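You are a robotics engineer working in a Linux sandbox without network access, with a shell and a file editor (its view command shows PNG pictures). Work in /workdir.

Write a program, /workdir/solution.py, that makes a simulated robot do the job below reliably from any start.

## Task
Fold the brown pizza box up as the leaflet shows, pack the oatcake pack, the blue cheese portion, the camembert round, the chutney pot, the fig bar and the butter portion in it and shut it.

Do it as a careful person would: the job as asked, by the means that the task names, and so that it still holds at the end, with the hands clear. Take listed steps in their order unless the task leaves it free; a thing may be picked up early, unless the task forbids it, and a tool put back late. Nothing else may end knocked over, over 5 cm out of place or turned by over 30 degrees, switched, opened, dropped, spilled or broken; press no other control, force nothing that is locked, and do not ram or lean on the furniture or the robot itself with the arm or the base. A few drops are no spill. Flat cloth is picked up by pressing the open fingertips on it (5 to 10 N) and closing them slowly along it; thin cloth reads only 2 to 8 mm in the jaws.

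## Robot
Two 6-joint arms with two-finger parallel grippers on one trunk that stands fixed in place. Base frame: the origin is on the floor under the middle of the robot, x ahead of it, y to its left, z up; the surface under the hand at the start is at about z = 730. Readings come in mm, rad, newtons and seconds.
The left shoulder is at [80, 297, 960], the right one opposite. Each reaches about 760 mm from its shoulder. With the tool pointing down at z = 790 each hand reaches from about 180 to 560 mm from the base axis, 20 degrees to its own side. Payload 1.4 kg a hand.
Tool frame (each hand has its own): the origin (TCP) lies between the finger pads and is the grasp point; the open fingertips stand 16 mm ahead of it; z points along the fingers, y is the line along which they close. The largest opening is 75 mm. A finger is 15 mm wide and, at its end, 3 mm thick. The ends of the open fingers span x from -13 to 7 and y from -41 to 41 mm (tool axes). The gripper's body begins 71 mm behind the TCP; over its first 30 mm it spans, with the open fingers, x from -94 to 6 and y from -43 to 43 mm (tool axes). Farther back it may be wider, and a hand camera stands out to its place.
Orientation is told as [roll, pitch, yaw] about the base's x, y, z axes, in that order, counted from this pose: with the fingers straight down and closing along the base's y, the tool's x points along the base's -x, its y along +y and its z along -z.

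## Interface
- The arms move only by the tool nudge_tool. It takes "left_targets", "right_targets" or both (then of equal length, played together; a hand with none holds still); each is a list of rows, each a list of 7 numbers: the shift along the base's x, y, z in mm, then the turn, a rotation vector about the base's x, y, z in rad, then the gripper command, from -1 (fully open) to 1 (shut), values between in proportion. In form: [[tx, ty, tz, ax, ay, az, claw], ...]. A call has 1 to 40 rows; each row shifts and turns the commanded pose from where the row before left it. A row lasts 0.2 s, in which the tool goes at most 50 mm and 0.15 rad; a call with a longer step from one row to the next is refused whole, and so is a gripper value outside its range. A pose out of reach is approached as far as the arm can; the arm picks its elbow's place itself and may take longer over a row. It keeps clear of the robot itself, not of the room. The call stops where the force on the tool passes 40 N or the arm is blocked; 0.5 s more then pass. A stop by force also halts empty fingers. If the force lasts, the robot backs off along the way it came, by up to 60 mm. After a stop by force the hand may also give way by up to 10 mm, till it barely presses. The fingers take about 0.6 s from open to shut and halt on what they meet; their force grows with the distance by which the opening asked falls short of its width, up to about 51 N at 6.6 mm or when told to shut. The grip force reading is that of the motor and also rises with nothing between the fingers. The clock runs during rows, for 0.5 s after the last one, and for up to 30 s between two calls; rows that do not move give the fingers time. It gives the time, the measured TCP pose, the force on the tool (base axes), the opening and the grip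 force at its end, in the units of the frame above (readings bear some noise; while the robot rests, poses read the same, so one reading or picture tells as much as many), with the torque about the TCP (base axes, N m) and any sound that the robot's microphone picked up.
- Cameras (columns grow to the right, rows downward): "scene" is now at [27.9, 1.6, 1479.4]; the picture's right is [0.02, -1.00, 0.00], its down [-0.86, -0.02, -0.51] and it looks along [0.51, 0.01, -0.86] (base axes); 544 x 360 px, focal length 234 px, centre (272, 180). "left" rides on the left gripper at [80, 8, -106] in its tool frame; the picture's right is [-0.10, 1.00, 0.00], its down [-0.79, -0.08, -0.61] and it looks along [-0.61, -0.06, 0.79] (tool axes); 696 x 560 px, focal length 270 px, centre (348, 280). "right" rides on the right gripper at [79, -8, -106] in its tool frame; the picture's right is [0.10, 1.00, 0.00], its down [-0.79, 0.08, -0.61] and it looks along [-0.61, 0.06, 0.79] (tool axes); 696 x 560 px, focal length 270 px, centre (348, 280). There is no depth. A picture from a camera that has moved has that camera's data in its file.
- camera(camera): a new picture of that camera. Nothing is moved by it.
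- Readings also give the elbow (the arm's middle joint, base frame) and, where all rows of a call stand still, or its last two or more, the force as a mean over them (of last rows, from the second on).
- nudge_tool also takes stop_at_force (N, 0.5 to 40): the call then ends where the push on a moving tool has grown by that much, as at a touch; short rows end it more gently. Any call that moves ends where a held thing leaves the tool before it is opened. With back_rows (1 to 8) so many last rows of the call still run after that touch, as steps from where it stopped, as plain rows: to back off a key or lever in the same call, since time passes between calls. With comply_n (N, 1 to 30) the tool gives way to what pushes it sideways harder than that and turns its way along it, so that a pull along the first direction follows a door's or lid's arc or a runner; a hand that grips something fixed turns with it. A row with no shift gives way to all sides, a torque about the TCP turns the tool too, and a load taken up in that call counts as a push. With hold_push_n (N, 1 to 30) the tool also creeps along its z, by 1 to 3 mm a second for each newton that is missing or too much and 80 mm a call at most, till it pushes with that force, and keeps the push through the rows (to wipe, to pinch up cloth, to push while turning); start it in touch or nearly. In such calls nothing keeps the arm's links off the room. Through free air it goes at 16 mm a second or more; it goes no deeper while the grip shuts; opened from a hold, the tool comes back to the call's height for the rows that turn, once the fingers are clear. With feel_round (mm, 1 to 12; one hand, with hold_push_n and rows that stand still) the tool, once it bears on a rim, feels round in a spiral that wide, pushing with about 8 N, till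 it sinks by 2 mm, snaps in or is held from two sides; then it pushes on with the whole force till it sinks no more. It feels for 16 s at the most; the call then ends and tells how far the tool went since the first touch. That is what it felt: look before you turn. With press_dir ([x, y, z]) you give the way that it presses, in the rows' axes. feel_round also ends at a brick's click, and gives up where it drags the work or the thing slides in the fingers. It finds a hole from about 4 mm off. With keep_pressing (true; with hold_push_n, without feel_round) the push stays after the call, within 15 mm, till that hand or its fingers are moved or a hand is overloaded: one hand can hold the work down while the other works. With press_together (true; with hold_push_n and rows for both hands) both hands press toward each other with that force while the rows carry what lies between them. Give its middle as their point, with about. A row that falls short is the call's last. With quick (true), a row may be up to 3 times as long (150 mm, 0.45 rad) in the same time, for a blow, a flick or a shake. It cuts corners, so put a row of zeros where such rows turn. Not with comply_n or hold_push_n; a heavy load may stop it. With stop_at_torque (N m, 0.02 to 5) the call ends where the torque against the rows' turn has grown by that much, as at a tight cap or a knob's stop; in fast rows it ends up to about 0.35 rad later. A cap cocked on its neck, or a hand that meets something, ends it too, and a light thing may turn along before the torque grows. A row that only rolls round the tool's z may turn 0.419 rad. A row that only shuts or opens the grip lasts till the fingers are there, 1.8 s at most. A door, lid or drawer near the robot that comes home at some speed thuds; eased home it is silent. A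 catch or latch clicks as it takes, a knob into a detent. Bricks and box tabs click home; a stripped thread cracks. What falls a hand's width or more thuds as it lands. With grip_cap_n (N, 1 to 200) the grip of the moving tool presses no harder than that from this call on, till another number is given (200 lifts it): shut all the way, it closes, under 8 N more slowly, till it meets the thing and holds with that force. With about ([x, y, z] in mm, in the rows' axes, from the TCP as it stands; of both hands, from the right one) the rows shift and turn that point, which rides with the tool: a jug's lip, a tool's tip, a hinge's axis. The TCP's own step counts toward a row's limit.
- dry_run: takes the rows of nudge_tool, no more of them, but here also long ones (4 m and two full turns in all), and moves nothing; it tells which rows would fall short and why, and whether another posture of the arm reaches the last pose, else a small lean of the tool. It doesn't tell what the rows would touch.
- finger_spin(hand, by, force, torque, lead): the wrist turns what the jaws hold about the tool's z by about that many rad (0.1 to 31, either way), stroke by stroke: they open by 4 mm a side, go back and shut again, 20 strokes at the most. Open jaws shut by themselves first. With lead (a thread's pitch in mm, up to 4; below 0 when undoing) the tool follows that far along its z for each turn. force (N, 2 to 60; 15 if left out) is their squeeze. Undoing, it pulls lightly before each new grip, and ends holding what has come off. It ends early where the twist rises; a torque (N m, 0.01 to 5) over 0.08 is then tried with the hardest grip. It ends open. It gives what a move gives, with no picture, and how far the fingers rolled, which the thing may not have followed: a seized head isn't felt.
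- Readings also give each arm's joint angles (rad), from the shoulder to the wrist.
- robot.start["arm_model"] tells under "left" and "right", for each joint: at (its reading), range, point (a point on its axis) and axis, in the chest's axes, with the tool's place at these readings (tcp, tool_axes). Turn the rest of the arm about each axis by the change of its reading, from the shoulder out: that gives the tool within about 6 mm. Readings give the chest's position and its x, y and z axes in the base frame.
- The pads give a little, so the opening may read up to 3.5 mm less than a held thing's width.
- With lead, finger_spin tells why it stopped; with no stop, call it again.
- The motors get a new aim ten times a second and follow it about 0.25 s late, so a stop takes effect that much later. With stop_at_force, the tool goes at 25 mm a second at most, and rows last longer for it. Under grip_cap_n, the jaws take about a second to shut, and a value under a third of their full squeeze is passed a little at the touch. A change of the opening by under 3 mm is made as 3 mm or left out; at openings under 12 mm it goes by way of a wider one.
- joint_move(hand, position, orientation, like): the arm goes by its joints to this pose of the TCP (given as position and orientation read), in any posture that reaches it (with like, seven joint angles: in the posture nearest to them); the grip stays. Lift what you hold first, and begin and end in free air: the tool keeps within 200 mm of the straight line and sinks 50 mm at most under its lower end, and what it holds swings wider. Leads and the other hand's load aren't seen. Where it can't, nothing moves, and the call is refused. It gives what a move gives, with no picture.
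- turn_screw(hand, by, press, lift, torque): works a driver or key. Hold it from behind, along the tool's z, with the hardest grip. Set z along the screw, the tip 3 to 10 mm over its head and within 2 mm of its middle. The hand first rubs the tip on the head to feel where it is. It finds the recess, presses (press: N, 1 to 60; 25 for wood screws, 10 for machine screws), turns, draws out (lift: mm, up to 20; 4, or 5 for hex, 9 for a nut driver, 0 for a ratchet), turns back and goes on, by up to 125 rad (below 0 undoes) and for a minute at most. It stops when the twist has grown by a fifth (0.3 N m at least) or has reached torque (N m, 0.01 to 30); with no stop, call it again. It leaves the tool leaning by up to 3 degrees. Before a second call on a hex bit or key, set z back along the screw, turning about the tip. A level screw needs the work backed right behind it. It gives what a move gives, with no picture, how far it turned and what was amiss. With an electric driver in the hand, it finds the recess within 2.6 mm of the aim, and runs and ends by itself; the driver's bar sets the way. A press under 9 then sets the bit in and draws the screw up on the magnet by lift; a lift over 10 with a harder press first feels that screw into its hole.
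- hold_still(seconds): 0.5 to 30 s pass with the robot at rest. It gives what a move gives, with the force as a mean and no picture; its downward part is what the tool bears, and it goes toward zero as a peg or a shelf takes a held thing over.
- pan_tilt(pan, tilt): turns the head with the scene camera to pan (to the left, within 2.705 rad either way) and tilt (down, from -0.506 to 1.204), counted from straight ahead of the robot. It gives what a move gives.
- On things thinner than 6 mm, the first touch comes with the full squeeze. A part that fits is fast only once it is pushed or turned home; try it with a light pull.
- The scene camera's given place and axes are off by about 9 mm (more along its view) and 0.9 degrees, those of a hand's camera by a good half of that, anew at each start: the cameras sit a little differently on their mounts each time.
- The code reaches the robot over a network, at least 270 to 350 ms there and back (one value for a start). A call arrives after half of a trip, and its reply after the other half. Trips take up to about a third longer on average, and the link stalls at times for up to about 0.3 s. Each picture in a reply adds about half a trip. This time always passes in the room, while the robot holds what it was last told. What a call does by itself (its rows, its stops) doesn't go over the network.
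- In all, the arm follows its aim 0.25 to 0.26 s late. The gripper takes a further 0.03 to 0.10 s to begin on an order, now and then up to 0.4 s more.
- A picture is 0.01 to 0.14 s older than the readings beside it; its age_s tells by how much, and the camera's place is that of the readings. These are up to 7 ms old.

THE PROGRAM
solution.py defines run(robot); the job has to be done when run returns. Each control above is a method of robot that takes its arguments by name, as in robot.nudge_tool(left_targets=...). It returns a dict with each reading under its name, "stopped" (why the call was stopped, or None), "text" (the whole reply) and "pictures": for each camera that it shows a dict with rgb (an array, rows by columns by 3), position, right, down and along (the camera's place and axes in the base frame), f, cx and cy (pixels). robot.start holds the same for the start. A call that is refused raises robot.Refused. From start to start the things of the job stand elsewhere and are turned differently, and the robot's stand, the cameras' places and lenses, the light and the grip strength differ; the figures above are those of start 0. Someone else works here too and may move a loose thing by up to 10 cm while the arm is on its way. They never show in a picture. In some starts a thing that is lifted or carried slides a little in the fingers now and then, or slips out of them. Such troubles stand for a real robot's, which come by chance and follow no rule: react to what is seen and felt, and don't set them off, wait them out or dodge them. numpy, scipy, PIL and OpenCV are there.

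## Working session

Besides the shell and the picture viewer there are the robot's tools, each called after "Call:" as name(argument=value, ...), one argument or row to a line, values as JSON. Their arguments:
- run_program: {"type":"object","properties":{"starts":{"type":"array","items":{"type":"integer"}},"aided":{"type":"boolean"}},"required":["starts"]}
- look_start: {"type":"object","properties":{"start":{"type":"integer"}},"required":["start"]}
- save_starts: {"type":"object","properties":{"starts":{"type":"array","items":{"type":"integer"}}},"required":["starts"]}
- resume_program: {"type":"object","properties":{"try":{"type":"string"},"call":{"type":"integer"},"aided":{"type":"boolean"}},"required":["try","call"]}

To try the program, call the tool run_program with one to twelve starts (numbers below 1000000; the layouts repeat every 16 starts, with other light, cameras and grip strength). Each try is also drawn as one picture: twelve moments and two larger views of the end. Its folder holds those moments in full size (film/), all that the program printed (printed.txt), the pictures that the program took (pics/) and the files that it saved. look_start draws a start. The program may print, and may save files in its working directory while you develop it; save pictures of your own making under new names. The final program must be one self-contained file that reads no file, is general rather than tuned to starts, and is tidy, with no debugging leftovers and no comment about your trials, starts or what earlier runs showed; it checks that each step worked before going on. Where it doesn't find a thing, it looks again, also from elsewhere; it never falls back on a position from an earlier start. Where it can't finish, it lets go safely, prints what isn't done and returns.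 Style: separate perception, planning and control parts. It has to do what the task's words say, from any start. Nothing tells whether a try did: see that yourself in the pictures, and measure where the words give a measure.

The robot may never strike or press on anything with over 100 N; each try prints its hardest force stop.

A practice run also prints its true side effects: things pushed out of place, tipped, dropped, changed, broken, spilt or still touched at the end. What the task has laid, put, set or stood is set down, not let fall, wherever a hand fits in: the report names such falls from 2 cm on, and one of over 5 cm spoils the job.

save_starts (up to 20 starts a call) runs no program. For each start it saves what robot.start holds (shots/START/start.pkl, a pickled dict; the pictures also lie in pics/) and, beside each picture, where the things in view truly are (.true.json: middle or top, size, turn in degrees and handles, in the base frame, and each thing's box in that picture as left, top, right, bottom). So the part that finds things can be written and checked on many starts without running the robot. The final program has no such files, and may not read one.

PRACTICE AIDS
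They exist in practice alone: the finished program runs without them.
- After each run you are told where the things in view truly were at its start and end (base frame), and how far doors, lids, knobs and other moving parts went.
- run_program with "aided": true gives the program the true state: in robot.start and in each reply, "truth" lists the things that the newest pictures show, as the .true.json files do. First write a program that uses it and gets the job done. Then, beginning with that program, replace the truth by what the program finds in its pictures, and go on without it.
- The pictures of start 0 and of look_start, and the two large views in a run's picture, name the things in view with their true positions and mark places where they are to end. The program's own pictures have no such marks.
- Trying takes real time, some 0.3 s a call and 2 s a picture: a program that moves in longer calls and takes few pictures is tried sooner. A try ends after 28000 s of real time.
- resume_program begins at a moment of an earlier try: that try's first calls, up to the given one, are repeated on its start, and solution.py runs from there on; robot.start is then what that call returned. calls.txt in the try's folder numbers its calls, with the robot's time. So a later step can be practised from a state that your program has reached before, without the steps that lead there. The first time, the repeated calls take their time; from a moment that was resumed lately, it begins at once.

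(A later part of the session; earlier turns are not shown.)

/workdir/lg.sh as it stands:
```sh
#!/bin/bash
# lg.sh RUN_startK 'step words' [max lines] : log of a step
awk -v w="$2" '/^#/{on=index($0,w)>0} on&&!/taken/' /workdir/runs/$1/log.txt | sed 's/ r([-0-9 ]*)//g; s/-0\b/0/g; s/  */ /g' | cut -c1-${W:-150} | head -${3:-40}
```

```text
truly, parts that move: brown pizza box right front ear turns from 90 (shut) to 0 (open) degrees: -0 at the start, -4.3 to 151.1 on the way, 89.6 at the end; brown pizza box front wall turns from 90 (shut) to 0 (open) degrees: -0 at the start, -1.7 to 90.6 on the way, 89.4 at the end; brown pizza box wall top turns from 90 (shut) to 0 (open) degrees: -0 at the start, -0.1 to 96.7 on the way, 86.1 at the end; brown pizza box right side turns from 90 (shut) to 0 (open) degrees: 0 at the start, 0 to 137.5 on the way, 89.4 at the end; brown pizza box inner wall turns from 90 (shut) to 0 (open) degrees: 0 at the start, 0 to 111.6 on the way, 93 at the end; brown pizza box left front ear turns from 90 (shut) to 0 (open) degrees: -0 at the start, -27.8 to 146.2 on the way, 89.6 at the end; brown pizza box right back ear turns from 90 (shut) to 0 (open) degrees: 0 at the start, -4.4 to 150.6 on the way, 89.4 at the end; brown pizza box back wall turns from 90 (shut) to 0 (open) degrees: -0 at the start, -1.3 to 90.6 on the way, 87.2 at the end
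The box is folded, packed and shut.

start 118: the program ran to its end; ended at 1197 s after 425 calls; force stops 2, the hardest at 40 N; side effects: none; picture: runs/063_start118/film.png
truly, at the start (base frame, mm): brown pizza box middle [533.0, -262.0, 731.0], turned 170.0 degrees; oatcake pack middle [445.0, 153.0, 743.0], turned -100.0 degrees; brown pizza box inside top [533.0, -264.0, 733.0], turned 170.0 degrees; blue cheese portion middle [432.0, 78.0, 742.0], turned -100.0 degrees; camembert round middle [529.0, 138.0, 743.0], turned -100.0 degrees; chutney pot middle [516.0, 63.0, 743.0], turned -100.0 degrees; fig bar middle [613.0, 123.0, 742.0], turned -100.0 degrees; butter portion middle [599.0, 49.0, 742.0], turned -100.0 degrees; brown pizza box right side middle [416.0, -241.0, 731.0], turned to 0.0 degrees (shut 90.0, open 0.0); brown pizza box right front ear middle [439.0, -118.0, 731.0], turned to -0.0 degrees (shut 90.0, open 0.0); brown pizza box right back ear middle [394.0, -362.0, 731.0], turned to 0.0 degrees (shut 90.0, open 0.0); brown pizza box front wall middle [555.0, -141.0, 731.0], turned to -0.0 degrees (shut 90.0, open 0.0); brown pizza box wall top middle [560.0, -113.0, 731.0], turned to -0.0 degrees (shut 90.0, open 0.0); brown pizza box inner wall middle [565.0, -86.0, 731.0], turned to 0.0 degrees (shut 90.0, open 0.0); brown pizza box back wall middle [511.0, -384.0, 731.0], turned to -0.0 degrees (shut 90.0, open 0.0); brown pizza box right lid wing middle [382.0, -484.0, 731.0], turned to 0.0 degrees (shut 90.0, open 0.0)
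truly, at the end (base frame, mm): brown pizza box middle [447.0, -145.0, 731.0], turned -180.0 degrees; oatcake pack middle [394.0, -104.0, 742.0], turned 1.0 degrees; brown pizza box lid middle [447.0, -154.0, 794.0], turned to 84.9 degrees (shut 90.0, open 0.0); brown pizza box right lid wing middle [357.0, -148.0, 776.0], turned to 89.3 degrees (shut 90.0, open 0.0); brown pizza box right side middle [353.0, -146.0, 756.0], turned to 90.0 degrees (shut 90.0, open 0.0); brown pizza box lid flap middle [447.0, -58.0, 788.0], turned to 90.8 degrees (shut 90.0, open 0.0); brown pizza box right back ear middle [381.0, -242.0, 756.0], turned to 89.4 degrees (shut 90.0, open 0.0); brown pizza box wall top middle [447.0, -49.0, 781.0], turned to 82.0 degrees (shut 90.0, open 0.0); brown pizza box back wall middle [448.0, -246.0, 756.0], turned to 86.7 degrees (shut 90.0, open 0.0); brown pizza box inner wall middle [447.0, -53.0, 757.0], turned to 97.1 degrees (shut 90.0, open 0.0); brown pizza box front wall middle [447.0, -46.0, 756.0], turned to 89.5 degrees (shut 90.0, open 0.0); brown pizza box left side middle [541.0, -145.0, 756.0], turned to 89.4 degrees (shut 90.0, open 0.0); steel tray middle [522.0, 101.0, 736.0], turned -100.0 degrees
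truly, parts that move: brown pizza box right side turns from 90 (shut) to 0 (open) degrees: 0 at the start, 0 to 139.2 on the way, 90 at the end; brown pizza box right front ear turns from 90 (shut) to 0 (open) degrees: -0 at the start, -6.8 to 150.1 on the way, 89.6 at the end; brown pizza box right back ear turns from 90 (shut) to 0 (open) degrees: 0 at the start, -6.9 to 150.6 on the way, 89.4 at the end; brown pizza box front wall turns from 90 (shut) to 0 (open) degrees: -0 at the start, -0.9 to 90.6 on the way, 89.5 at the end; brown pizza box wall top turns from 90 (shut) to 0 (open) degrees: -0 at the start, -0.2 to 98.1 on the way, 82 at the end; brown pizza box inner wall turns from 90 (shut) to 0 (open) degrees: 0 at the start, 0 to 111.5 on the way, 97.1 at the end; brown pizza box back wall turns from 90 (shut) to 0 (open) degrees: -0 at the start, -1.5 to 90.6 on the way, 86.7 at the end; brown pizza box right lid wing turns from 90 (shut) to 0 (open) degrees: 0 at the start, 0 to 152.8 on the way, 89.3 at the end
The box is folded, packed and shut.

start 119: the program ran to its end; ended at 1109 s after 393 calls; force stops 1, the hardest at 40 N; side effects: none; picture: runs/063_start119/film.png
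truly, at the start (base frame, mm): brown pizza box middle [512.0, -207.0, 731.0], turned 167.0 degrees; oatcake pack middle [430.0, 198.0, 743.0], turned -99.0 degrees; brown pizza box inside top [511.0, -209.0, 733.0], turned 167.0 degrees; blue cheese portion middle [418.0, 123.0, 742.0], turned -99.0 degrees; camembert round middle [514.0, 184.0, 743.0], turned -99.0 degrees; chutney pot middle [502.0, 109.0, 743.0], turned -99.0 degrees; fig bar middle [598.0, 170.0, 742.0], turned -99.0 degrees; butter portion middle [586.0, 95.0, 742.0], turned -99.0 degrees; brown pizza box right side middle [396.0, -181.0, 731.0], turned to 0.0 degrees (shut 90.0, open 0.0); brown pizza box right front ear middle [424.0, -59.0, 731.0], turned to -0.0 degrees (shut 90.0, open 0.0); brown pizza box right back ear middle [369.0, -301.0, 731.0], turned to 0.0 degrees (shut 90.0, open 0.0); brown pizza box front wall middle [540.0, -87.0, 731.0], turned to -0.0 degrees (shut 90.0, open 0.0); brown pizza box wall top middle [546.0, -60.0, 731.0], turned to -0.0 degrees (shut 90.0, open 0.0); brown pizza box inner wall middle [552.0, -33.0, 731.0], turned to 0.0 degrees (shut 90.0, open 0.0); brown pizza box back wall middle [484.0, -328.0, 731.0], turned to -0.0 degrees (shut 90.0, open 0.0); steel tray middle [508.0, 146.0, 736.0], turned -99.0 degrees
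truly, at the end (base frame, mm): brown pizza box middle [447.0, -94.0, 731.0], turned 178.0 degrees; brown pizza box right back ear middle [378.0, -188.0, 756.0], turned to 89.4 degrees (shut 90.0, open 0.0); brown pizza box back wall middle [445.0, -195.0, 756.0], turned to 86.9 degrees (shut 90.0, open 0.0); brown pizza box lid middle [447.0, -103.0, 792.0], turned to 86.2 degrees (shut 90.0, open 0.0); brown pizza box right lid wing middle [358.0, -94.0, 773.0], turned to 89.6 degrees (shut 90.0, open 0.0); brown pizza box right side middle [353.0, -92.0, 756.0], turned to 89.5 degrees (shut 90.0, open 0.0); brown pizza box left side middle [542.0, -97.0, 756.0], turned to 89.6 degrees (shut 90.0, open 0.0); brown pizza box lid flap middle [450.0, -7.0, 783.0], turned to 90.6 degrees (shut 90.0, open 0.0); brown pizza box wall top middle [450.0, 2.0, 781.0], turned to 85.1 degrees (shut 90.0, open 0.0); brown pizza box inner wall middle [450.0, -2.0, 757.0], turned to 94.0 degrees (shut 90.0, open 0.0); brown pizza box front wall middle [450.0, 5.0, 756.0], turned to 89.4 degrees (shut 90.0, open 0.0); steel tray middle [508.0, 146.0, 736.0], turned -99.0 degrees
truly, parts that move: brown pizza box right side turns from 90 (shut) to 0 (open) degrees: 0 at the start, 0 to 138.6 on the way, 89.5 at the end; brown pizza box right front ear turns from 90 (shut) to 0 (open) degrees: -0 at the start, -6 to 150.6 on the way, 89.6 at the end; brown pizza box right back ear turns from 90 (shut) to 0 (open) degrees: 0 at the start, -6.2 to 150.1 on the way, 89.4 at the end; brown pizza box front wall turns from 90 (shut) to 0 (open) degrees: -0 at the start, -3 to 90.7 on the way, 89.4 at the end; brown pizza box wall top turns from 90 (shut) to 0 (open) degrees: -0 at the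 start, -0.1 to 97.2 on the way, 85.1 at the end; brown pizza box inner wall turns from 90 (shut) to 0 (open) degrees: 0 at the start, 0 to 111.7 on the way, 94 at the end; brown pizza box back wall turns from 90 (shut) to 0 (open) degrees: -0 at the start, -1.7 to 90.5 on the way, 86.9 at the end; brown pizza box right lid wing turns from 90 (shut) to 0 (open) degrees: 0 at the start, 0 to 153.2 on the way, 89.6 at the end
The box is folded, packed and shut.

start 120: the program ran to its end; ended at 1137 s after 407 calls; force stops 1, the hardest at 40 N; side effects: none; picture: runs/063_start120/film.png
truly, at the start (base frame, mm): brown pizza box middle [470.0, -182.0, 731.0], turned 173.0 degrees; oatcake pack middle [525.0, 261.0, 743.0], turned 144.0 degrees; brown pizza box inside top [469.0, -183.0, 733.0], turned 173.0 degrees; blue cheese portion middle [463.0, 305.0, 742.0], turned 144.0 degrees; camembert round middle [476.0, 192.0, 743.0], turned 144.0 degrees; chutney pot middle [414.0, 236.0, 743.0], turned 144.0 degrees; fig bar middle [426.0, 123.0, 742.0], turned 144.0 degrees; butter portion middle [365.0, 167.0, 742.0], turned 144.0 degrees; steel tray middle [445.0, 214.0, 736.0], turned 144.0 degrees; brown pizza box right front ear middle [368.0, -42.0, 731.0], turned to -0.0 degrees (shut 90.0, open 0.0); brown pizza box right side middle [352.0, -166.0, 731.0], turned to 0.0 degrees (shut 90.0, open 0.0); brown pizza box front wall middle [486.0, -59.0, 731.0], turned to -0.0 degrees (shut 90.0, open 0.0); brown pizza box wall top middle [489.0, -31.0, 731.0], turned to -0.0 degrees (shut 90.0, open 0.0); brown pizza box inner wall middle [493.0, -4.0, 731.0], turned to 0.0 degrees (shut 90.0, open 0.0); brown pizza box right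 back ear middle [336.0, -288.0, 731.0], turned to 0.0 degrees (shut 90.0, open 0.0); brown pizza box back wall middle [453.0, -304.0, 731.0], turned to -0.0 degrees (shut 90.0, open 0.0)
truly, at the end (base frame, mm): brown pizza box middle [421.0, -94.0, 731.0], turned 176.0 degrees; brown pizza box back wall middle [415.0, -194.0, 756.0], turned to 86.7 degrees (shut 90.0, open 0.0); brown pizza box right back ear middle [348.0, -185.0, 756.0], turned to 89.4 degrees (shut 90.0, open 0.0); brown pizza box lid middle [421.0, -103.0, 795.0], turned to 84.3 degrees (shut 90.0, open 0.0); brown pizza box right lid wing middle [332.0, -91.0, 777.0], turned to 90.0 degrees (shut 90.0, open 0.0); steel tray middle [445.0, 214.0, 736.0], turned 144.0 degrees; brown pizza box left lid wing middle [511.0, -103.0, 777.0], turned to 89.2 degrees (shut 90.0, open 0.0); brown pizza box right side middle [327.0, -88.0, 756.0], turned to 89.4 degrees (shut 90.0, open 0.0); brown pizza box left side middle [515.0, -100.0, 756.0], turned to 89.5 degrees (shut 90.0, open 0.0); brown pizza box lid flap middle [427.0, -8.0, 790.0], turned to 90.8 degrees (shut 90.0, open 0.0); brown pizza box wall top middle [428.0, 2.0, 781.0], turned to 84.6 degrees (shut 90.0, open 0.0); brown pizza box inner wall middle [427.0, -2.0, 757.0], turned to 94.5 degrees (shut 90.0, open 0.0); brown pizza box right front ear middle [363.0, 6.0, 756.0], turned to 89.6 degrees (shut 90.0, open 0.0); brown pizza box front wall middle [428.0, 5.0, 756.0], turned to 89.4 degrees (shut 90.0, open 0.0)
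truly, parts that move: brown pizza box right front ear turns from 90 (shut) to 0 (open) degrees: -0 at the start, -6.8 to 150.7 on the way, 89.6 at the end; brown pizza box right side turns from 90 (shut) to 0 (open) degrees: 0 at the start, 0 to 139.3 on the way, 89.4 at the end; brown pizza box front wall turns from 90 (shut) to 0 (open) degrees: -0 at the start, -1.2 to 90.7 on the way, 89.4 at the end; brown pizza box wall top turns from 90 (shut) to 0 (open) degrees: -0 at the start, -0.1 to 97.5 on the way, 84.6 at the end; brown pizza box inner wall turns from 90 (shut) to 0 (open) degrees: 0 at the start, 0 to 100.8 on the way, 94.5 at the end; brown pizza box right back ear turns from 90 (shut) to 0 (open) degrees: 0 at the start, -7 to 149.2 on the way, 89.4 at the end; brown pizza box back wall turns from 90 (shut) to 0 (open) degrees: -0 at the start, -1.5 to 90.6 on the way, 86.7 at the end; brown pizza box right lid wing turns from 90 (shut) to 0 (open) degrees: 0 at the start, 0 to 151.7 on the way, 90 at the end
The box is folded, packed and shut.

start 121: the program ran to its end; ended at 1194 s after 426 calls; force stops 2, the hardest at 40 N; side effects: none; picture: runs/063_start121/film.png
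truly, at the start (base frame, mm): brown pizza box middle [461.0, -306.0, 731.0], turned 179.0 degrees; oatcake pack middle [402.0, 14.0, 743.0], turned -9.0 degrees; brown pizza box inside top [461.0, -308.0, 733.0], turned 179.0 degrees; blue cheese portion middle [477.0, 2.0, 742.0], turned -9.0 degrees; camembert round middle [415.0, 98.0, 743.0], turned -9.0 degrees; chutney pot middle [490.0, 86.0, 743.0], turned -9.0 degrees; fig bar middle [429.0, 182.0, 742.0], turned -9.0 degrees; butter portion middle [504.0, 170.0, 742.0], turned -9.0 degrees; steel tray middle [453.0, 92.0, 736.0], turned -9.0 degrees; brown pizza box right front ear middle [346.0, -178.0, 731.0], turned to -0.0 degrees (shut 90.0, open 0.0); brown pizza box inner wall middle [465.0, -127.0, 731.0], turned to 0.0 degrees (shut 90.0, open 0.0); brown pizza box wall top middle [465.0, -154.0, 731.0], turned to -0.0 degrees (shut 90.0, open 0.0); brown pizza box front wall middle [464.0, -182.0, 731.0], turned to -0.0 degrees (shut 90.0, open 0.0); brown pizza box right side middle [342.0, -303.0, 731.0], turned to 0.0 degrees (shut 90.0, open 0.0); red napkin middle [665.0, 198.0, 747.0], its own corners [[644.0, 302.0, 731.0], [571.0, 186.0, 735.0], [656.0, 54.0, 756.0], [767.0, 254.0, 731.0]], 35% lying open; brown pizza box left front ear middle [583.0, -184.0, 731.0], turned to -0.0 degrees (shut 90.0, open 0.0)
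truly, at the end (base frame, mm): brown pizza box inside top [420.0, -197.0, 733.0], turned 178.0 degrees; brown pizza box lid middle [420.0, -200.0, 777.0], turned to 91.5 degrees (shut 90.0, open 0.0); brown pizza box right back ear middle [351.0, -289.0, 756.0], turned to 90.0 degrees (shut 90.0, open 0.0); brown pizza box back wall middle [417.0, -294.0, 756.0], turned to 90.5 degrees (shut 90.0, open 0.0); brown pizza box right lid wing middle [330.0, -194.0, 758.0], turned to 87.9 degrees (shut 90.0, open 0.0); brown pizza box right side middle [326.0, -192.0, 756.0], turned to 89.5 degrees (shut 90.0, open 0.0); brown pizza box wall top middle [423.0, -99.0, 781.0], turned to 81.2 degrees (shut 90.0, open 0.0); brown pizza box left lid wing middle [510.0, -200.0, 758.0], turned to 89.3 degrees (shut 90.0, open 0.0); brown pizza box left side middle [515.0, -198.0, 756.0], turned to 89.5 degrees (shut 90.0, open 0.0); brown pizza box inner wall middle [423.0, -103.0, 757.0], turned to 97.8 degrees (shut 90.0, open 0.0); brown pizza box lid flap middle [423.0, -106.0, 754.0], turned to 88.8 degrees (shut 90.0, open 0.0); brown pizza box right front ear middle [358.0, -97.0, 756.0], turned to 89.6 degrees (shut 90.0, open 0.0); brown pizza box front wall middle [424.0, -96.0, 756.0], turned to 89.5 degrees (shut 90.0, open 0.0); steel tray middle [453.0, 92.0, 736.0], turned -9.0 degrees; pizza box leaflet middle [767.0, -228.0, 863.0], turned -101.0 degrees
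truly, parts that move: brown pizza box right front ear turns from 90 (shut) to 0 (open) degrees: -0 at the start, -4.7 to 150.8 on the way, 89.6 at the end; brown pizza box inner wall turns from 90 (shut) to 0 (open) degrees: 0 at the start, 0 to 111.3 on the way, 97.8 at the end; brown pizza box wall top turns from 90 (shut) to 0 (open) degrees: -0 at the start, -0.1 to 97.9 on the way, 81.2 at the end; brown pizza box front wall turns from 90 (shut) to 0 (open) degrees: -0 at the start, -1 to 91.3 on the way, 89.5 at the end; brown pizza box right side turns from 90 (shut) to 0 (open) degrees: 0 at the start, 0 to 137.7 on the way, 89.5 at the end; brown pizza box left front ear turns from 90 (shut) to 0 (open) degrees: -0 at the start, -29.6 to 145.5 on the way, 89.6 at the end; brown pizza box right back ear turns from 90 (shut) to 0 (open) degrees: 0 at the start, -4.9 to 150.1 on the way, 90 at the end; brown pizza box back wall turns from 90 (shut) to 0 (open) degrees: -0 at the start, -1.2 to 90.5 on the way, 90.5 at the end
The box is folded, packed and shut.

start 122: the program ran to its end; ended at 1179 s after 405 calls; force stops 0; side effects: none; picture: runs/063_start122/film.png
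truly, at the start (base frame, mm): brown pizza box middle [396.0, -283.0, 731.0], turned -178.0 degrees; oatcake pack middle [331.0, 125.0, 743.0], turned -109.0 degrees; brown pizza box inside top [396.0, -285.0, 733.0], turned -178.0 degrees; blue cheese portion middle [306.0, 53.0, 742.0], turned -109.0 degrees; camembert round middle [411.0, 98.0, 743.0], turned -109.0 degrees; chutney pot middle [387.0, 26.0, 743.0], turned -109.0 degrees; fig bar middle [492.0, 71.0, 742.0], turned -109.0 degrees; butter portion middle [467.0, -1.0, 742.0], turned -109.0 degrees; brown pizza box front wall middle [391.0, -160.0, 731.0], turned to -0.0 degrees (shut 90.0, open 0.0); brown pizza box wall top middle [390.0, -132.0, 731.0], turned to -0.0 degrees (shut 90.0, open 0.0); brown pizza box right front ear middle [272.0, -164.0, 731.0], turned to -0.0 degrees (shut 90.0, open 0.0); brown pizza box inner wall middle [388.0, -105.0, 731.0], turned to 0.0 degrees (shut 90.0, open 0.0); brown pizza box right side middle [278.0, -289.0, 731.0], turned to 0.0 degrees (shut 90.0, open 0.0); brown pizza box left front ear middle [509.0, -153.0, 731.0], turned to -0.0 degrees (shut 90.0, open 0.0); brown pizza box left side middle [515.0, -278.0, 731.0], turned to 0.0 degrees (shut 90.0, open 0.0); brown pizza box back wall middle [402.0, -407.0, 731.0], turned to -0.0 degrees (shut 90.0, open 0.0)
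truly, at the end (base frame, mm): brown pizza box middle [465.0, -89.0, 731.0], turned 174.0 degrees; oatcake pack middle [403.0, -127.0, 742.0], turned 174.0 degrees; brown pizza box inside top [465.0, -91.0, 733.0], turned 174.0 degrees; blue cheese portion middle [459.0, -133.0, 741.0], turned 174.0 degrees; camembert round middle [467.0, -65.0, 742.0], turned -159.0 degrees; chutney pot middle [519.0, -69.0, 742.0], turned -136.0 degrees; fig bar middle [412.0, -56.0, 741.0], turned 175.0 degrees; butter portion middle [513.0, -138.0, 741.0], turned 174.0 degrees; brown pizza box lid flap middle [435.0, -380.0, 866.0], turned to 82.4 degrees (shut 90.0, open 0.0); brown pizza box right lid wing middle [350.0, -295.0, 811.0], turned to 76.6 degrees (shut 90.0, open 0.0); brown pizza box lid middle [442.0, -312.0, 794.0], turned to 24.7 degrees (shut 90.0, open 0.0); brown pizza box left lid wing middle [532.0, -313.0, 812.0], turned to 89.2 degrees (shut 90.0, open 0.0); brown pizza box right back ear middle [388.0, -180.0, 757.0], turned to 84.7 degrees (shut 90.0, open 0.0); brown pizza box back wall middle [453.0, -212.0, 736.0], turned to 10.2 degrees (shut 90.0, open 0.0); brown pizza box left back ear middle [522.0, -194.0, 756.0], turned to 84.5 degrees (shut 90.0, open 0.0); brown pizza box right side middle [371.0, -79.0, 756.0], turned to 88.7 degrees (shut 90.0, open 0.0)
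truly, parts that move: brown pizza box front wall turns from 90 (shut) to 0 (open) degrees: -0 at the start, -1.7 to 90.7 on the way, 89.5 at the end; brown pizza box wall top turns from 90 (shut) to 0 (open) degrees: -0 at the start, -0.1 to 98.5 on the way, 81.4 at the end; brown pizza box right front ear turns from 90 (shut) to 0 (open) degrees: -0 at the start, -1.7 to 151.2 on the way, 89.9 at the end; brown pizza box inner wall turns from 90 (shut) to 0 (open) degrees: 0 at the start, 0 to 111.4 on the way, 97.7 at the end; brown pizza box right side turns from 90 (shut) to 0 (open) degrees: 0 at the start, 0 to 135.6 on the way, 88.7 at the end; brown pizza box left front ear turns from 90 (shut) to 0 (open) degrees: -0 at the start, -27.7 to 148.4 on the way, 89.6 at the end; brown pizza box left side turns from 90 (shut) to 0 (open) degrees: 0 at the start, 0 to 147.5 on the way, 89.5 at the end; brown pizza box back wall turns from 90 (shut) to 0 (open) degrees: -0 at the start, -1.3 to 87.3 on the way, 10.2 at the end
Not done: shut the lid

start 123: the program ran to its end; ended at 1104 s after 388 calls; force stops 1, the hardest at 40 N; side effects: none; picture: runs/063_start123/film.png
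truly, at the start (base frame, mm): brown pizza box middle [405.0, -174.0, 731.0], turned 145.0 degrees; oatcake pack middle [357.0, 205.0, 743.0], turned -93.0 degrees; brown pizza box inside top [404.0, -175.0, 733.0], turned 145.0 degrees; blue cheese portion middle [353.0, 129.0, 742.0], turned -93.0 degrees; camembert round middle [442.0, 200.0, 743.0], turned -93.0 degrees; chutney pot middle [438.0, 125.0, 743.0], turned -93.0 degrees; fig bar middle [527.0, 196.0, 742.0], turned -93.0 degrees; butter portion middle [523.0, 120.0, 742.0], turned -93.0 degrees; brown pizza box right side middle [308.0, -106.0, 731.0], turned to 0.0 degrees (shut 90.0, open 0.0); steel tray middle [440.0, 163.0, 736.0], turned -93.0 degrees; brown pizza box right front ear middle [379.0, -3.0, 731.0], turned to 0.0 degrees (shut 90.0, open 0.0); brown pizza box front wall middle [476.0, -72.0, 731.0], turned to -0.0 degrees (shut 90.0, open 0.0); brown pizza box right back ear middle [238.0, -207.0, 731.0], turned to 0.0 degrees (shut 90.0, open 0.0); brown pizza box wall top middle [492.0, -49.0, 731.0], turned to -0.0 degrees (shut 90.0, open 0.0); brown pizza box inner wall middle [507.0, -26.0, 731.0], turned to -0.0 degrees (shut 90.0, open 0.0); brown pizza box back wall middle [335.0, -275.0, 731.0], turned to -0.0 degrees (shut 90.0, open 0.0)
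truly, at the end (base frame, mm): brown pizza box middle [419.0, -107.0, 731.0], turned 180.0 degrees; brown pizza box back wall middle [419.0, -207.0, 756.0], turned to 87.2 degrees (shut 90.0, open 0.0); brown pizza box right back ear middle [352.0, -203.0, 756.0], turned to 89.4 degrees (shut 90.0, open 0.0); brown pizza box lid middle [419.0, -114.0, 785.0], turned to 90.2 degrees (shut 90.0, open 0.0); brown pizza box right lid wing middle [329.0, -110.0, 766.0], turned to 88.6 degrees (shut 90.0, open 0.0); brown pizza box right side middle [325.0, -107.0, 756.0], turned to 89.5 degrees (shut 90.0, open 0.0); brown pizza box left lid wing middle [509.0, -110.0, 765.0], turned to 89.2 degrees (shut 90.0, open 0.0); brown pizza box left side middle [514.0, -107.0, 756.0], turned to 89.4 degrees (shut 90.0, open 0.0); steel tray middle [440.0, 162.0, 736.0], turned -93.0 degrees; brown pizza box wall top middle [420.0, -11.0, 781.0], turned to 84.2 degrees (shut 90.0, open 0.0); brown pizza box lid flap middle [419.0, -19.0, 769.0], turned to 88.8 degrees (shut 90.0, open 0.0); brown pizza box inner wall middle [419.0, -15.0, 757.0], turned to 94.9 degrees (shut 90.0, open 0.0); brown pizza box right front ear middle [355.0, -11.0, 756.0], turned to 89.6 degrees (shut 90.0, open 0.0); brown pizza box front wall middle [420.0, -8.0, 756.0], turned to 89.4 degrees (shut 90.0, open 0.0); pizza box leaflet middle [751.0, -245.0, 863.0], turned -98.0 degrees; red napkin middle [665.0, 298.0, 747.0], its own corners [[644.0, 402.0, 731.0], [572.0, 285.0, 735.0], [656.0, 154.0, 756.0], [767.0, 354.0, 731.0]], 35% lying open
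truly, parts that move: brown pizza box right side turns from 90 (shut) to 0 (open) degrees: 0 at the start, 0 to 138.8 on the way, 89.5 at the end; brown pizza box right front ear turns from 90 (shut) to 0 (open) degrees: 0 at the start, -6.4 to 151.5 on the way, 89.6 at the end; brown pizza box front wall turns from 90 (shut) to 0 (open) degrees: -0 at the start, -1.4 to 90.7 on the way, 89.4 at the end; brown pizza box right back ear turns from 90 (shut) to 0 (open) degrees: 0 at the start, -6.6 to 150.3 on the way, 89.4 at the end; brown pizza box wall top turns from 90 (shut) to 0 (open) degrees: -0 at the start, -0.1 to 96.1 on the way, 84.2 at the end; brown pizza box inner wall turns from 90 (shut) to 0 (open) degrees: -0 at the start, -0 to 111.5 on the way, 94.9 at the end; brown pizza box back wall turns from 90 (shut) to 0 (open) degrees: -0 at the start, -1.5 to 90.6 on the way, 87.2 at the end; brown pizza box left side turns from 90 (shut) to 0 (open) degrees: -0 at the start, -0 to 148.1 on the way, 89.4 at the end
The box is folded, packed and shut.
```

```bash
cd /workdir
for s in 116 121 112 118; do echo "=== $s"; W=200 ./lg.sh 063_start$s "shut" 60; done
```

```text
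=== 116
# shut the lid n=465 t=1254 cpu=58
 > stand_lid_up
 > hold_front
 466 1258s L(-7 98 64) e(-2 3 -14) f(0 0 2) w44 g0 | [453 -95 -1]
 467 look86 l ok 0.74/60 (449 -94 -1) err(-4 1 0) rim-4 | [453 -95 -1]
 468 1262s L(-3 95 29) e(2 0 3) f(0 0 -2) w9 g50 | [453 -95 -1]
 469 1264s L(-4 94 29) e(1 -1 3) f(0 0 -12) w9 g49 | [453 -95 -1]
 470 1271s R(-8 -104 188) e(-3 -1 -2) f(1 2 -1) w0 g35 | lid=9 [454 -95 -1 t1]
 471 1274s L(-4 94 29) e(1 -1 3) f(0 1 -13) w9 g50 R(-8 -62 167) e(-3 -4 -9) f(0 2 -1) w0 g35 | lid=17 [453 -95 -1 t1]
 > back_stop
 472 1280s L(0 102 37) e(0 -1 -1) f(0 -1 -1) w0 g39 | [453 -92 -1]
 > lower_lid
 473 1282s R(-9 -31 146) e(-4 0 -5) f(0 1 -2) w0 g35 | back=90 lid=34 [453 -92 -1]
 474 1284s R(-10 -23 118) e(-5 1 -6) f(1 1 -3) w0 g35 | lid=48 NW=86 [453 -93 -1]
 475 1286s R(-9 -32 93) e(-4 -2 -6) f(1 1 -4) w0 g35 | lid=57 NBE=90 [453 -94 -1]
 476 1288s R(-8 -43 75) e(-3 -2 -7) f(0 -1 -3) w0 g35 | lid=67 [453 -94 -1]
 477 1291s L(-1 135 85) e(-1 0 -5) f(-1 2 1) w0 g39 | [453 -94 -1]
 = lid 69.5 (true 68.8)
 > tuck_flap 70
 479 1293s L(-2 112 91) e(-2 -1 -5) f(0 0 0) w0 g38 | [453 -94 -1]
 480 1294s L(2 112 95) e(2 -2 -1) f(0 1 0) w0 g38 | [453 -94 -1]
 481 1296s L(0 89 95) e(0 1 -1) f(0 -1 -1) w0 g38 | [453 -94 -1]
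 482 1301s L(-2 76 89) e(-2 -4 28) f(1 -7 -7) w0 g39 R(-10 -49 63) e(-5 -7 5) f(3 6 -21) w0 g35 | back=86 lid=82 flap=89 [451 -100 -1]
 483 1302s L(0 124 66) e(0 -1 2) f(0 1 0) w0 g38 R(-10 -45 64) e(-5 -3 5) f(2 5 -18) w0 g35 | back=90 lid=77 flap=94 [451 -100 -1]
 484 1304s R(-10 -46 62) e(-5 -5 7) f(3 7 -28) w0 g35 | [451 -100 -1]
 485 1320s | [452 -98 -1]
 486 1323s L(-1 160 128) e(-1 0 -2) f(0 1 0) w60 g0 R(-3 -91 142) e(2 0 -2) f(-1 -1 4) w0 g35 | back=58 lid=52 flap=86 NW=83 [452 -97 -1]
 487 1329s | [452 -97 -1]
# shut the lid n=488 t=1329 cpu=59
 489 1333s R(-179 -467 199) e(-4 -3 -1) f(0 0 2) w0 g35 | [452 -97 -1]
 490 1336s L(-2 118 112) e(-2 -2 2) f(0 0 -2) w60 g0 | [452 -97 -1]
 491 look89 l ok 0.80/59 (448 -97 -1) err(-4 0 0) rim-4 | [452 -97 -1]
 > back_stop
 492 1343s L(-1 100 38) e(-1 -3 0) f(0 0 0) w0 g39 R(-7 -158 84) e(-2 1 -2) f(0 0 1) w0 g35 | back=51 lid=48 NBE=86 [452 -97 -1]
 > lower_lid
 493 1346s R(-11 -101 87) e(-6 7 -4) f(0 0 0) w0 g35 | back=66 lid=52 [452 -97 -1]
 494 1348s R(-13 -74 83) e(-8 8 -6) f(0 0 0) w0 g35 | back=79 lid=58 NBE=89 NW=86 [452 -97 -1]
 495 1350s R(-15 -53 75) e(-10 3 -8) f(0 2 -3) w0 g35 | back=90 lid=63 [452 -97 -1]
 496 1351s R(-15 -46 70) e(-10 -5 -12) f(0 1 -3) w0 g35 | lid=70 [452 -97 -1]
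 497 1354s L(-1 135 83) e(-1 0 -7) f(-1 2 1) w0 g39 | [452 -97 -1]
 = lid 72.5 (true 71.8)
 > tuck_flap 72
 499 1356s L(0 113 88) e(0 -2 2) f(1 -1 0) w0 g38 | [452 -97 -1]
 500 1358s L(0 91 88) e(0 1 2) f(1 -2 0) w0 g38 | [452 -97 -1]
 501 1362s L(-5 70 60) e(-5 -10 -1) f(0 1 1) w0 g39 R(-18 -45 50) e(-13 -4 -9) f(1 3 -14) w0 g36 | lid=92 flap=89 NBE=91 [451 -105 -2]
 502 1364s L(0 127 57) e(0 2 -7) f(-1 1 1) w0 g39 R(-18 -45 50) e(-13 -4 -9) f(1 3 -13) w0 g35 | [451 -105 -2]
 503 1366s R(-17 -45 50) e(-12 -4 -4) f(1 4 -22) w0 g35 | [451 -105 -2]
 504 1382s | [451 -104 -2]
 505 1385s L(-1 161 129) e(-1 1 -1) f(0 0 0) w60 g0 R(-4 -90 142) e(1 1 -2) f(-2 -2 5) w0 g35 | [451 -104 -2]
 506 1391s | [451 -104 -2]
 > free_hands
 > withdraw left
 508 1395s L(-4 183 156) e(-1 1 -5) f(0 1 1) w75 g0 | NW=88 FBE=91 [451 -104 -2]
 > withdraw right
 509 1399s R(-18 -98 177) e(-2 1 -2) f(-1 -1 4) w75 g0 | [451 -104 -2]
 510 1402s L(-157 469 200) e(-3 0 0) f(1 0 2) w75 g0 | [451 -104 -2]
 511 1406s R(-175 -462 199) e(-4 0 -1) f(0 0 2) w75 g0 | [451 -104 -2]
 > search
 512 1409s R(-68 -164 253) e(-3 6 -2) f(0 -1 3) w60 g0 | [451 -104 -2]
 513 look92 r ok 0.88/141 (446 -102 -2) err(-5 2 0) rim-4 NBE-7 NW-6 | [451 -104 -2]
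=== 121
# shut the lid n=398 t=1101 cpu=47
 > stand_lid_up
 > hold_front
 399 1106s L(-8 98 69) e(-3 3 -9) f(0 1 4) w45 g0 | [424 -189 -1]
 400 look76 l ok 0.75/74 (422 -190 -2) err(-2 -1 -1) rim+5 flap+15 NFE-4 | [424 -189 -1]
 401 1110s L(-6 95 28) e(-1 0 2) f(0 0 -1) w9 g57 | [424 -190 -1]
 402 1112s L(-6 95 29) e(-1 0 3) f(0 1 -10) w9 g57 | [424 -190 -1 t1]
 403 1120s R(-7 -104 188) e(-2 0 -2) f(2 1 0) w0 g43 | lid=14 [424 -189 -1 t1]
 404 1122s L(-6 96 29) e(-1 1 3) f(0 1 -11) w9 g57 R(-7 -60 169) e(-2 -2 -6) f(1 2 -1) w0 g43 | lid=18 [424 -189 -1 t1]
 > back_stop
 405 1129s L(-3 103 38) e(-3 0 0) f(0 -1 0) w0 g44 | [423 -189 -1]
 > lower_lid
 406 1131s R(-9 -29 148) e(-4 1 -3) f(1 1 -2) w0 g43 | lid=36 [423 -188 -1]
 407 1133s R(-9 -22 120) e(-4 2 -4) f(1 1 -3) w0 g43 | lid=48 NW=87 [423 -189 -1]
 408 1135s R(-10 -31 94) e(-5 -2 -5) f(1 1 -4) w0 g43 | back=90 lid=58 [423 -189 -1]
 409 1136s R(-10 -45 77) e(-5 -4 -5) f(0 0 -3) w0 g43 | lid=67 [423 -189 -1]
 410 1139s L(-2 135 86) e(-2 0 -4) f(0 1 1) w0 g44 | NBE=90 [423 -189 -1]
 = lid 68.2 (true 68.4)
 > tuck_flap 68
 412 1141s L(-2 114 96) e(-2 1 -4) f(0 -1 0) w0 g43 | [423 -189 -1]
 413 1143s L(-2 91 100) e(-2 3 0) f(0 -2 -1) w0 g44 | flap=81 [423 -189 -1]
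 414 1148s L(-7 77 58) e(-7 -3 -3) f(0 -2 0) w0 g43 R(-16 -43 51) e(-11 -1 -7) f(1 3 -15) w0 g43 | lid=92 flap=89 [420 -196 -2]
 415 1150s L(-2 128 57) e(-2 3 -7) f(-1 0 0) w0 g44 R(-16 -43 51) e(-11 -1 -7) f(1 3 -14) w0 g43 | [420 -196 -2]
 416 1151s R(-15 -43 52) e(-10 -1 -3) f(2 5 -24) w0 g43 | [420 -196 -2]
 417 1167s | [420 -195 -2]
 418 1170s L(-1 162 129) e(-1 2 -1) f(0 0 0) w60 g0 R(-4 -90 144) e(1 1 -1) f(-2 -1 5) w0 g43 | FBE=90 [420 -195 -2]
 419 1176s | [420 -195 -2]
 > free_hands
 > withdraw left
 421 1180s L(-5 185 156) e(-2 2 -5) f(0 1 1) w75 g0 | [420 -195 -2]
 > withdraw right
 422 1184s R(-18 -99 182) e(-2 1 -1) f(-1 -1 3) w75 g0 | [420 -195 -2]
 423 1188s L(-142 560 200) e(-5 3 0) f(1 0 2) w75 g0 | [420 -195 -2]
 424 1191s R(-145 -372 200) e(-3 1 0) f(0 0 1) w75 g0 | [420 -195 -2]
 > search
 425 1194s R(-41 -76 254) e(-2 4 -1) f(0 0 1) w60 g0 | [420 -195 -2]
 426 look79 r ok 0.76/70 (418 -197 -1) err(-2 -2 1) rim+5 NBE-6 NW-5 FBE-6 | [420 -195 -2]
=== 112
# shut the lid n=374 t=1050 cpu=27
 > stand_lid_up
 > hold_front
 375 1054s L(-6 98 72) e(-1 3 -6) f(0 0 0) w45 g0 | [422 -93 -2]
 376 look70 l ok 0.76/77 (418 -92 -2) err(-4 1 0) | [422 -93 -2]
 377 1059s L(-3 96 29) e(2 1 3) f(0 0 -3) w9 g50 | [423 -93 -2 t1]
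 378 1060s L(-4 94 29) e(1 -1 3) f(0 0 -13) w9 g51 | [423 -93 -1 t1]
 379 1068s R(-9 -105 189) e(-4 -2 -1) f(2 3 -1) w0 g37 | lid=7 [423 -93 -1 t1]
 380 1070s L(-4 94 29) e(1 -1 3) f(0 1 -13) w9 g51 R(-7 -65 168) e(-2 -7 -8) f(1 4 -3) w0 g37 | lid=16 [423 -93 -1 t1]
 > back_stop
 381 1076s L(3 106 38) e(3 3 0) f(1 -4 -1) w0 g39 | lid=13 [423 -86 -3]
 > lower_lid
 382 1079s R(-10 -35 147) e(-5 -4 -5) f(1 4 -4) w0 g38 | lid=31 [423 -86 -3]
 383 1081s R(-10 -28 119) e(-5 -4 -4) f(1 4 -6) w0 g37 | lid=44 [423 -87 -3]
 384 1083s R(-10 -37 93) e(-5 -8 -6) f(1 4 -7) w0 g37 | back=90 lid=53 [423 -87 -3]
 385 1085s R(-9 -49 75) e(-4 -8 -7) f(0 1 -5) w0 g37 | lid=63 [423 -88 -3]
 386 1087s L(2 134 86) e(2 -1 -4) f(-1 1 1) w0 g39 | NBE=90 [423 -88 -3]
 = lid 65.3 (true 64.7)
 > tuck_flap 65
 388 1089s L(0 111 107) e(0 2 -3) f(1 -2 -1) w0 g39 | [423 -88 -3]
 389 1091s L(0 85 112) e(0 1 2) f(1 -2 -1) w0 g39 | [423 -88 -3]
 390 1096s L(-6 77 56) e(-6 -3 -5) f(0 -2 0) w0 g39 R(-13 -51 51) e(-8 -9 -8) f(0 3 -12) w0 g37 | lid=92 flap=94 [422 -96 -4]
 391 1098s L(1 126 59) e(1 1 -5) f(-1 1 1) w0 g39 R(-13 -51 51) e(-8 -9 -8) f(0 3 -12) w0 g37 | [422 -96 -4]
 392 1099s R(-13 -50 50) e(-8 -9 -4) f(1 6 -23) w0 g37 | [422 -96 -4]
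 393 1115s | [422 -95 -4]
 394 1118s L(0 159 132) e(0 -1 2) f(0 0 0) w60 g0 R(-3 -95 144) e(2 -3 0) f(-1 0 1) w0 g38 | back=87 lid=90 flap=89 [423 -95 -4]
 395 1124s | [423 -95 -4]
 > free_hands
 > withdraw left
 397 1128s L(-3 181 160) e(-1 0 -4) f(0 1 1) w75 g0 | FBE=89 [423 -95 -4]
 > withdraw right
 398 1133s R(-17 -107 181) e(-1 -3 0) f(0 0 0) w75 g0 | [423 -95 -4]
 399 1136s L(-130 458 204) e(2 1 4) f(0 0 -3) w75 g0 | [423 -95 -4]
 400 1139s R(-136 -477 198) e(-3 -4 -2) f(0 0 2) w75 g0 | [423 -95 -4]
 > search
 401 1142s R(-35 -180 257) e(-3 0 2) f(0 0 0) w60 g0 | [423 -95 -4]
 402 look73 r ok 0.87/126 (420 -94 -4) err(-3 1 0) NBE-5 FBE-7 | [423 -95 -4]
=== 118
# shut the lid n=394 t=1098 cpu=37
 > stand_lid_up
 > hold_front
 395 1102s L(-6 98 75) e(-1 3 -3) f(0 0 2) w46 g0 | [449 -140 0]
 396 look73 l ok 0.73/74 (446 -140 0) err(-3 0 0) rim+6 inner-4 NS-4 | [449 -140 0]
 397 1107s L(-5 95 29) e(0 0 3) f(0 0 -1) w9 g56 | [449 -139 1 t1]
 398 1108s L(-5 95 29) e(0 0 3) f(0 0 -11) w9 g57 | [449 -139 1]
 399 1116s R(-10 -103 187) e(-5 0 -4) f(2 2 0) w0 g40 | lid=7 [449 -139 1 t1]
 400 1118s L(-5 95 29) e(0 0 3) f(0 1 -12) w9 g56 R(-6 -61 169) e(-1 -4 -7) f(1 2 -1) w0 g40 | lid=16 [449 -139 1]
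 > back_stop
 401 1125s L(-1 105 36) e(-1 2 -2) f(0 -2 -1) w0 g43 | [448 -137 0]
 > lower_lid
 402 1127s R(-8 -30 147) e(-3 1 -4) f(1 1 -2) w0 g40 | lid=34 [448 -137 0]
 403 1129s R(-9 -22 120) e(-4 1 -4) f(1 1 -3) w0 g40 | lid=47 [448 -138 0]
 404 1131s R(-9 -32 94) e(-4 -2 -5) f(1 1 -4) w0 g40 | back=90 lid=56 [448 -138 0]
 405 1133s R(-9 -44 77) e(-4 -3 -5) f(0 -1 -2) w0 g40 | lid=65 [448 -139 0]
 406 1135s L(0 137 86) e(0 2 -4) f(0 0 1) w0 g43 | NBE=90 [448 -139 0]
 = lid 67.7 (true 67.0)
 > tuck_flap 68
 408 1137s L(-5 115 95) e(-5 3 -7) f(1 -2 0) w0 g43 | [448 -139 0]
 409 1138s L(-1 112 102) e(-1 0 0) f(1 -1 0) w0 g43 | [448 -139 0]
 410 1141s L(-3 89 102) e(-3 2 0) f(0 -1 -1) w0 g43 | [448 -139 0]
 411 1145s L(-4 77 88) e(-4 -2 27) f(2 -8 -7) w0 g44 R(-13 -51 63) e(-8 -10 5) f(4 7 -23) w0 g40 | back=86 lid=81 flap=90 [446 -147 0]
 412 1147s L(-4 128 59) e(-4 3 -5) f(0 0 0) w0 g43 R(-18 -47 51) e(-13 -6 -8) f(1 3 -13) w0 g40 | inner=97 back=90 lid=92 [446 -147 0]
 413 1148s R(-17 -47 50) e(-12 -6 -4) f(2 5 -23) w0 g40 | [446 -147 0]
 414 1164s | [446 -146 0]
 415 1168s L(-5 161 128) e(-5 1 -2) f(0 1 1) w60 g0 R(-3 -91 142) e(2 0 -2) f(-1 -1 2) w0 g40 | back=87 lid=85 FBE=89 [447 -145 0]
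 416 1174s | [447 -145 0]
 > free_hands
 > withdraw left
 418 1177s L(-9 184 155) e(-3 2 -5) f(-1 1 2) w75 g0 | [447 -145 0]
 > withdraw right
 419 1182s R(-15 -102 178) e(-1 -1 -3) f(-1 0 2) w75 g0 | [447 -145 0]
 420 1185s L(-148 510 200) e(-5 -1 0) f(0 1 1) w75 g0 | [447 -145 0]
 421 1188s R(-178 -422 202) e(0 -4 2) f(0 0 -4) w75 g0 | [447 -145 0]
 > search
 422 1191s R(-69 -125 256) e(-3 4 1) f(0 0 -1) w60 g0 | [447 -145 0]
 423 look76 r REJECT 0.51/2 (446 -94 -9) err(-1 51 -9) lid+4 NS-4 NBE-5 FBE-7 | [447 -145 0]
 424 1196s R(-80 -25 256) e(-4 4 1) f(0 0 1) w60 g0 | [447 -145 0]
 425 look77 r ok 0.69/43 (424 54 0) err(-23 199 0) rim+5 NS-4 NBE-5 | [447 -145 0]
```

View /workdir/runs/063_start112/film.png

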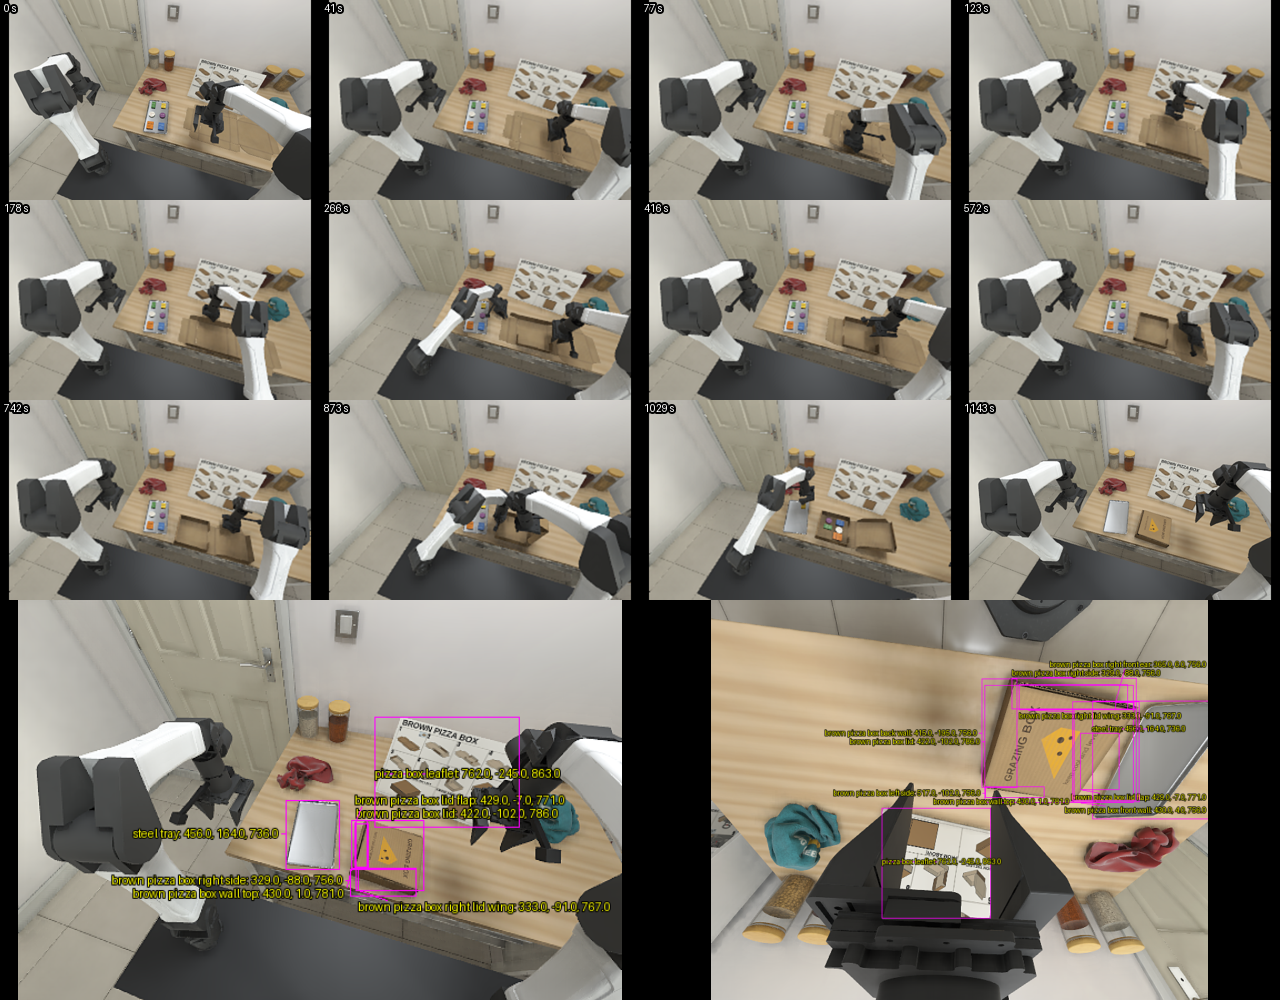

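```bash
cd /workdir; for s in 112 114 116 117 118 119 120 121 122 123; do f=runs/063_start$s/log.txt; echo "== $s $(grep -E '^ = (flap|near wing|far wing)' $f | awk '{k=$2 $3; sub(/[0-9-]+$/,"",k); a[k]=$0} END{for(k in a) printf "%s;",a[k]}')"; awk '/^# raise/{p=1} p' $f | grep -oE '(flap|NW|FW)=[0-9]+|^# [a-z]+|> tuck_flap' | uniq | tr '\n' ' '; echo; tail -1 $f | grep -oE 'back=.*flap=[0-9]*|NW=[0-9]*|FW=[0-9]*' | tr '\n' ' '; echo;  awk '/^# shut/{p=1} p' $f | grep -i heard; done
```

```text
== 112  = near wing 93 (true 91) over 1; = far wing 92 (true 89) over 1; = flap 86 (true 85) over 1;
# raise NW=89 # raise # pack # shut > tuck_flap flap=94 flap=89 NW=89 FW=88 
back=87 lid=90 flap=89 NW=89 FW=88 
== 114  = near wing 95 (true 92) over 1; = far wing 90 (true 88) over 1; = flap 88 (true 85) over 1;
# raise NW=89 flap=76 # raise # pack # shut > tuck_flap flap=80 flap=86 flap=92 flap=86 # shut > tuck_flap flap=89 NW=90 FW=88 
back=87 lid=90 flap=89 NW=90 FW=88 
== 116  = near wing 84 (true 83) over 1; = far wing 93 (true 90) over 1; = flap 88 (true 86) over 1;
# raise NW=89 NW=83 # raise # pack # shut NW=86 > tuck_flap flap=89 flap=94 flap=86 NW=83 # shut NW=86 > tuck_flap flap=89 NW=88 flap=89 NW=88 FW=89 
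back=90 lid=92 flap=89 NW=88 FW=89 
== 117  = near wing 85 (true 88) over 1; = far wing 92 (true 90) over 1; = flap 84 (true 86) over 1;
# raise # pack flap=76 # pack # shut > tuck_flap flap=83 flap=89 flap=86 # shut > tuck_flap flap=89 FW=88 flap=89 NW=88 FW=88 
back=87 lid=90 flap=89 NW=88 FW=88 
== 118  = near wing 93 (true 91) over 1; = far wing 92 (true 89) over 1; = flap 88 (true 86) over 1;
# raise NW=89 # raise # pack # shut > tuck_flap flap=90 flap=91 NW=89 FW=89 
back=87 lid=85 flap=91 NW=89 FW=89 
== 119  = near wing 93 (true 92) over 1; = far wing 92 (true 90) over 1; = flap 88 (true 85) over 1;
# raise NW=88 # raise # pack # shut > tuck_flap flap=131 flap=96 flap=98 flap=91 NW=90 FW=90 
back=87 lid=86 flap=91 NW=90 FW=90 
== 120  = near wing 90 (true 91) over 1; = far wing 92 (true 90) over 1; = flap 88 (true 85) over 1;
# raise flap=79 NW=88 NW=90 # raise # pack # shut > tuck_flap flap=86 flap=88 flap=94 flap=86 # shut > tuck_flap flap=89 flap=91 NW=90 FW=89 
back=87 lid=84 flap=91 NW=90 FW=89 
== 121  = near wing 85 (true 85) over 1; = far wing 92 (true 90) over 1; = flap 88 (true 86) over 1;
# raise NW=89 flap=74 NW=85 # raise # pack # shut NW=87 > tuck_flap flap=81 flap=89 NW=88 FW=89 
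back=90 lid=92 flap=89 NW=88 FW=89 
== 122  = near wing 82 (true 82) over 1; = far wing 91 (true 89) over 1; = flap 88 (true 86) over 1;
# raise NW=90 NW=87 flap=81 NW=82 # raise # pack # shut NW=79 NW=77 # shut > tuck_flap flap=82 NW=77 FW=89 
back=10 lid=25 flap=82 NW=77 FW=89 
== 123  = near wing 91 (true 89) over 1; = far wing 93 (true 90) over 1; = flap 88 (true 85) over 1;
# raise # pack flap=77 # pack # shut > tuck_flap flap=86 flap=88 flap=94 flap=86 # shut > tuck_flap flap=89 NW=89 FW=89 
back=87 lid=90 flap=89 NW=89 FW=89 
```

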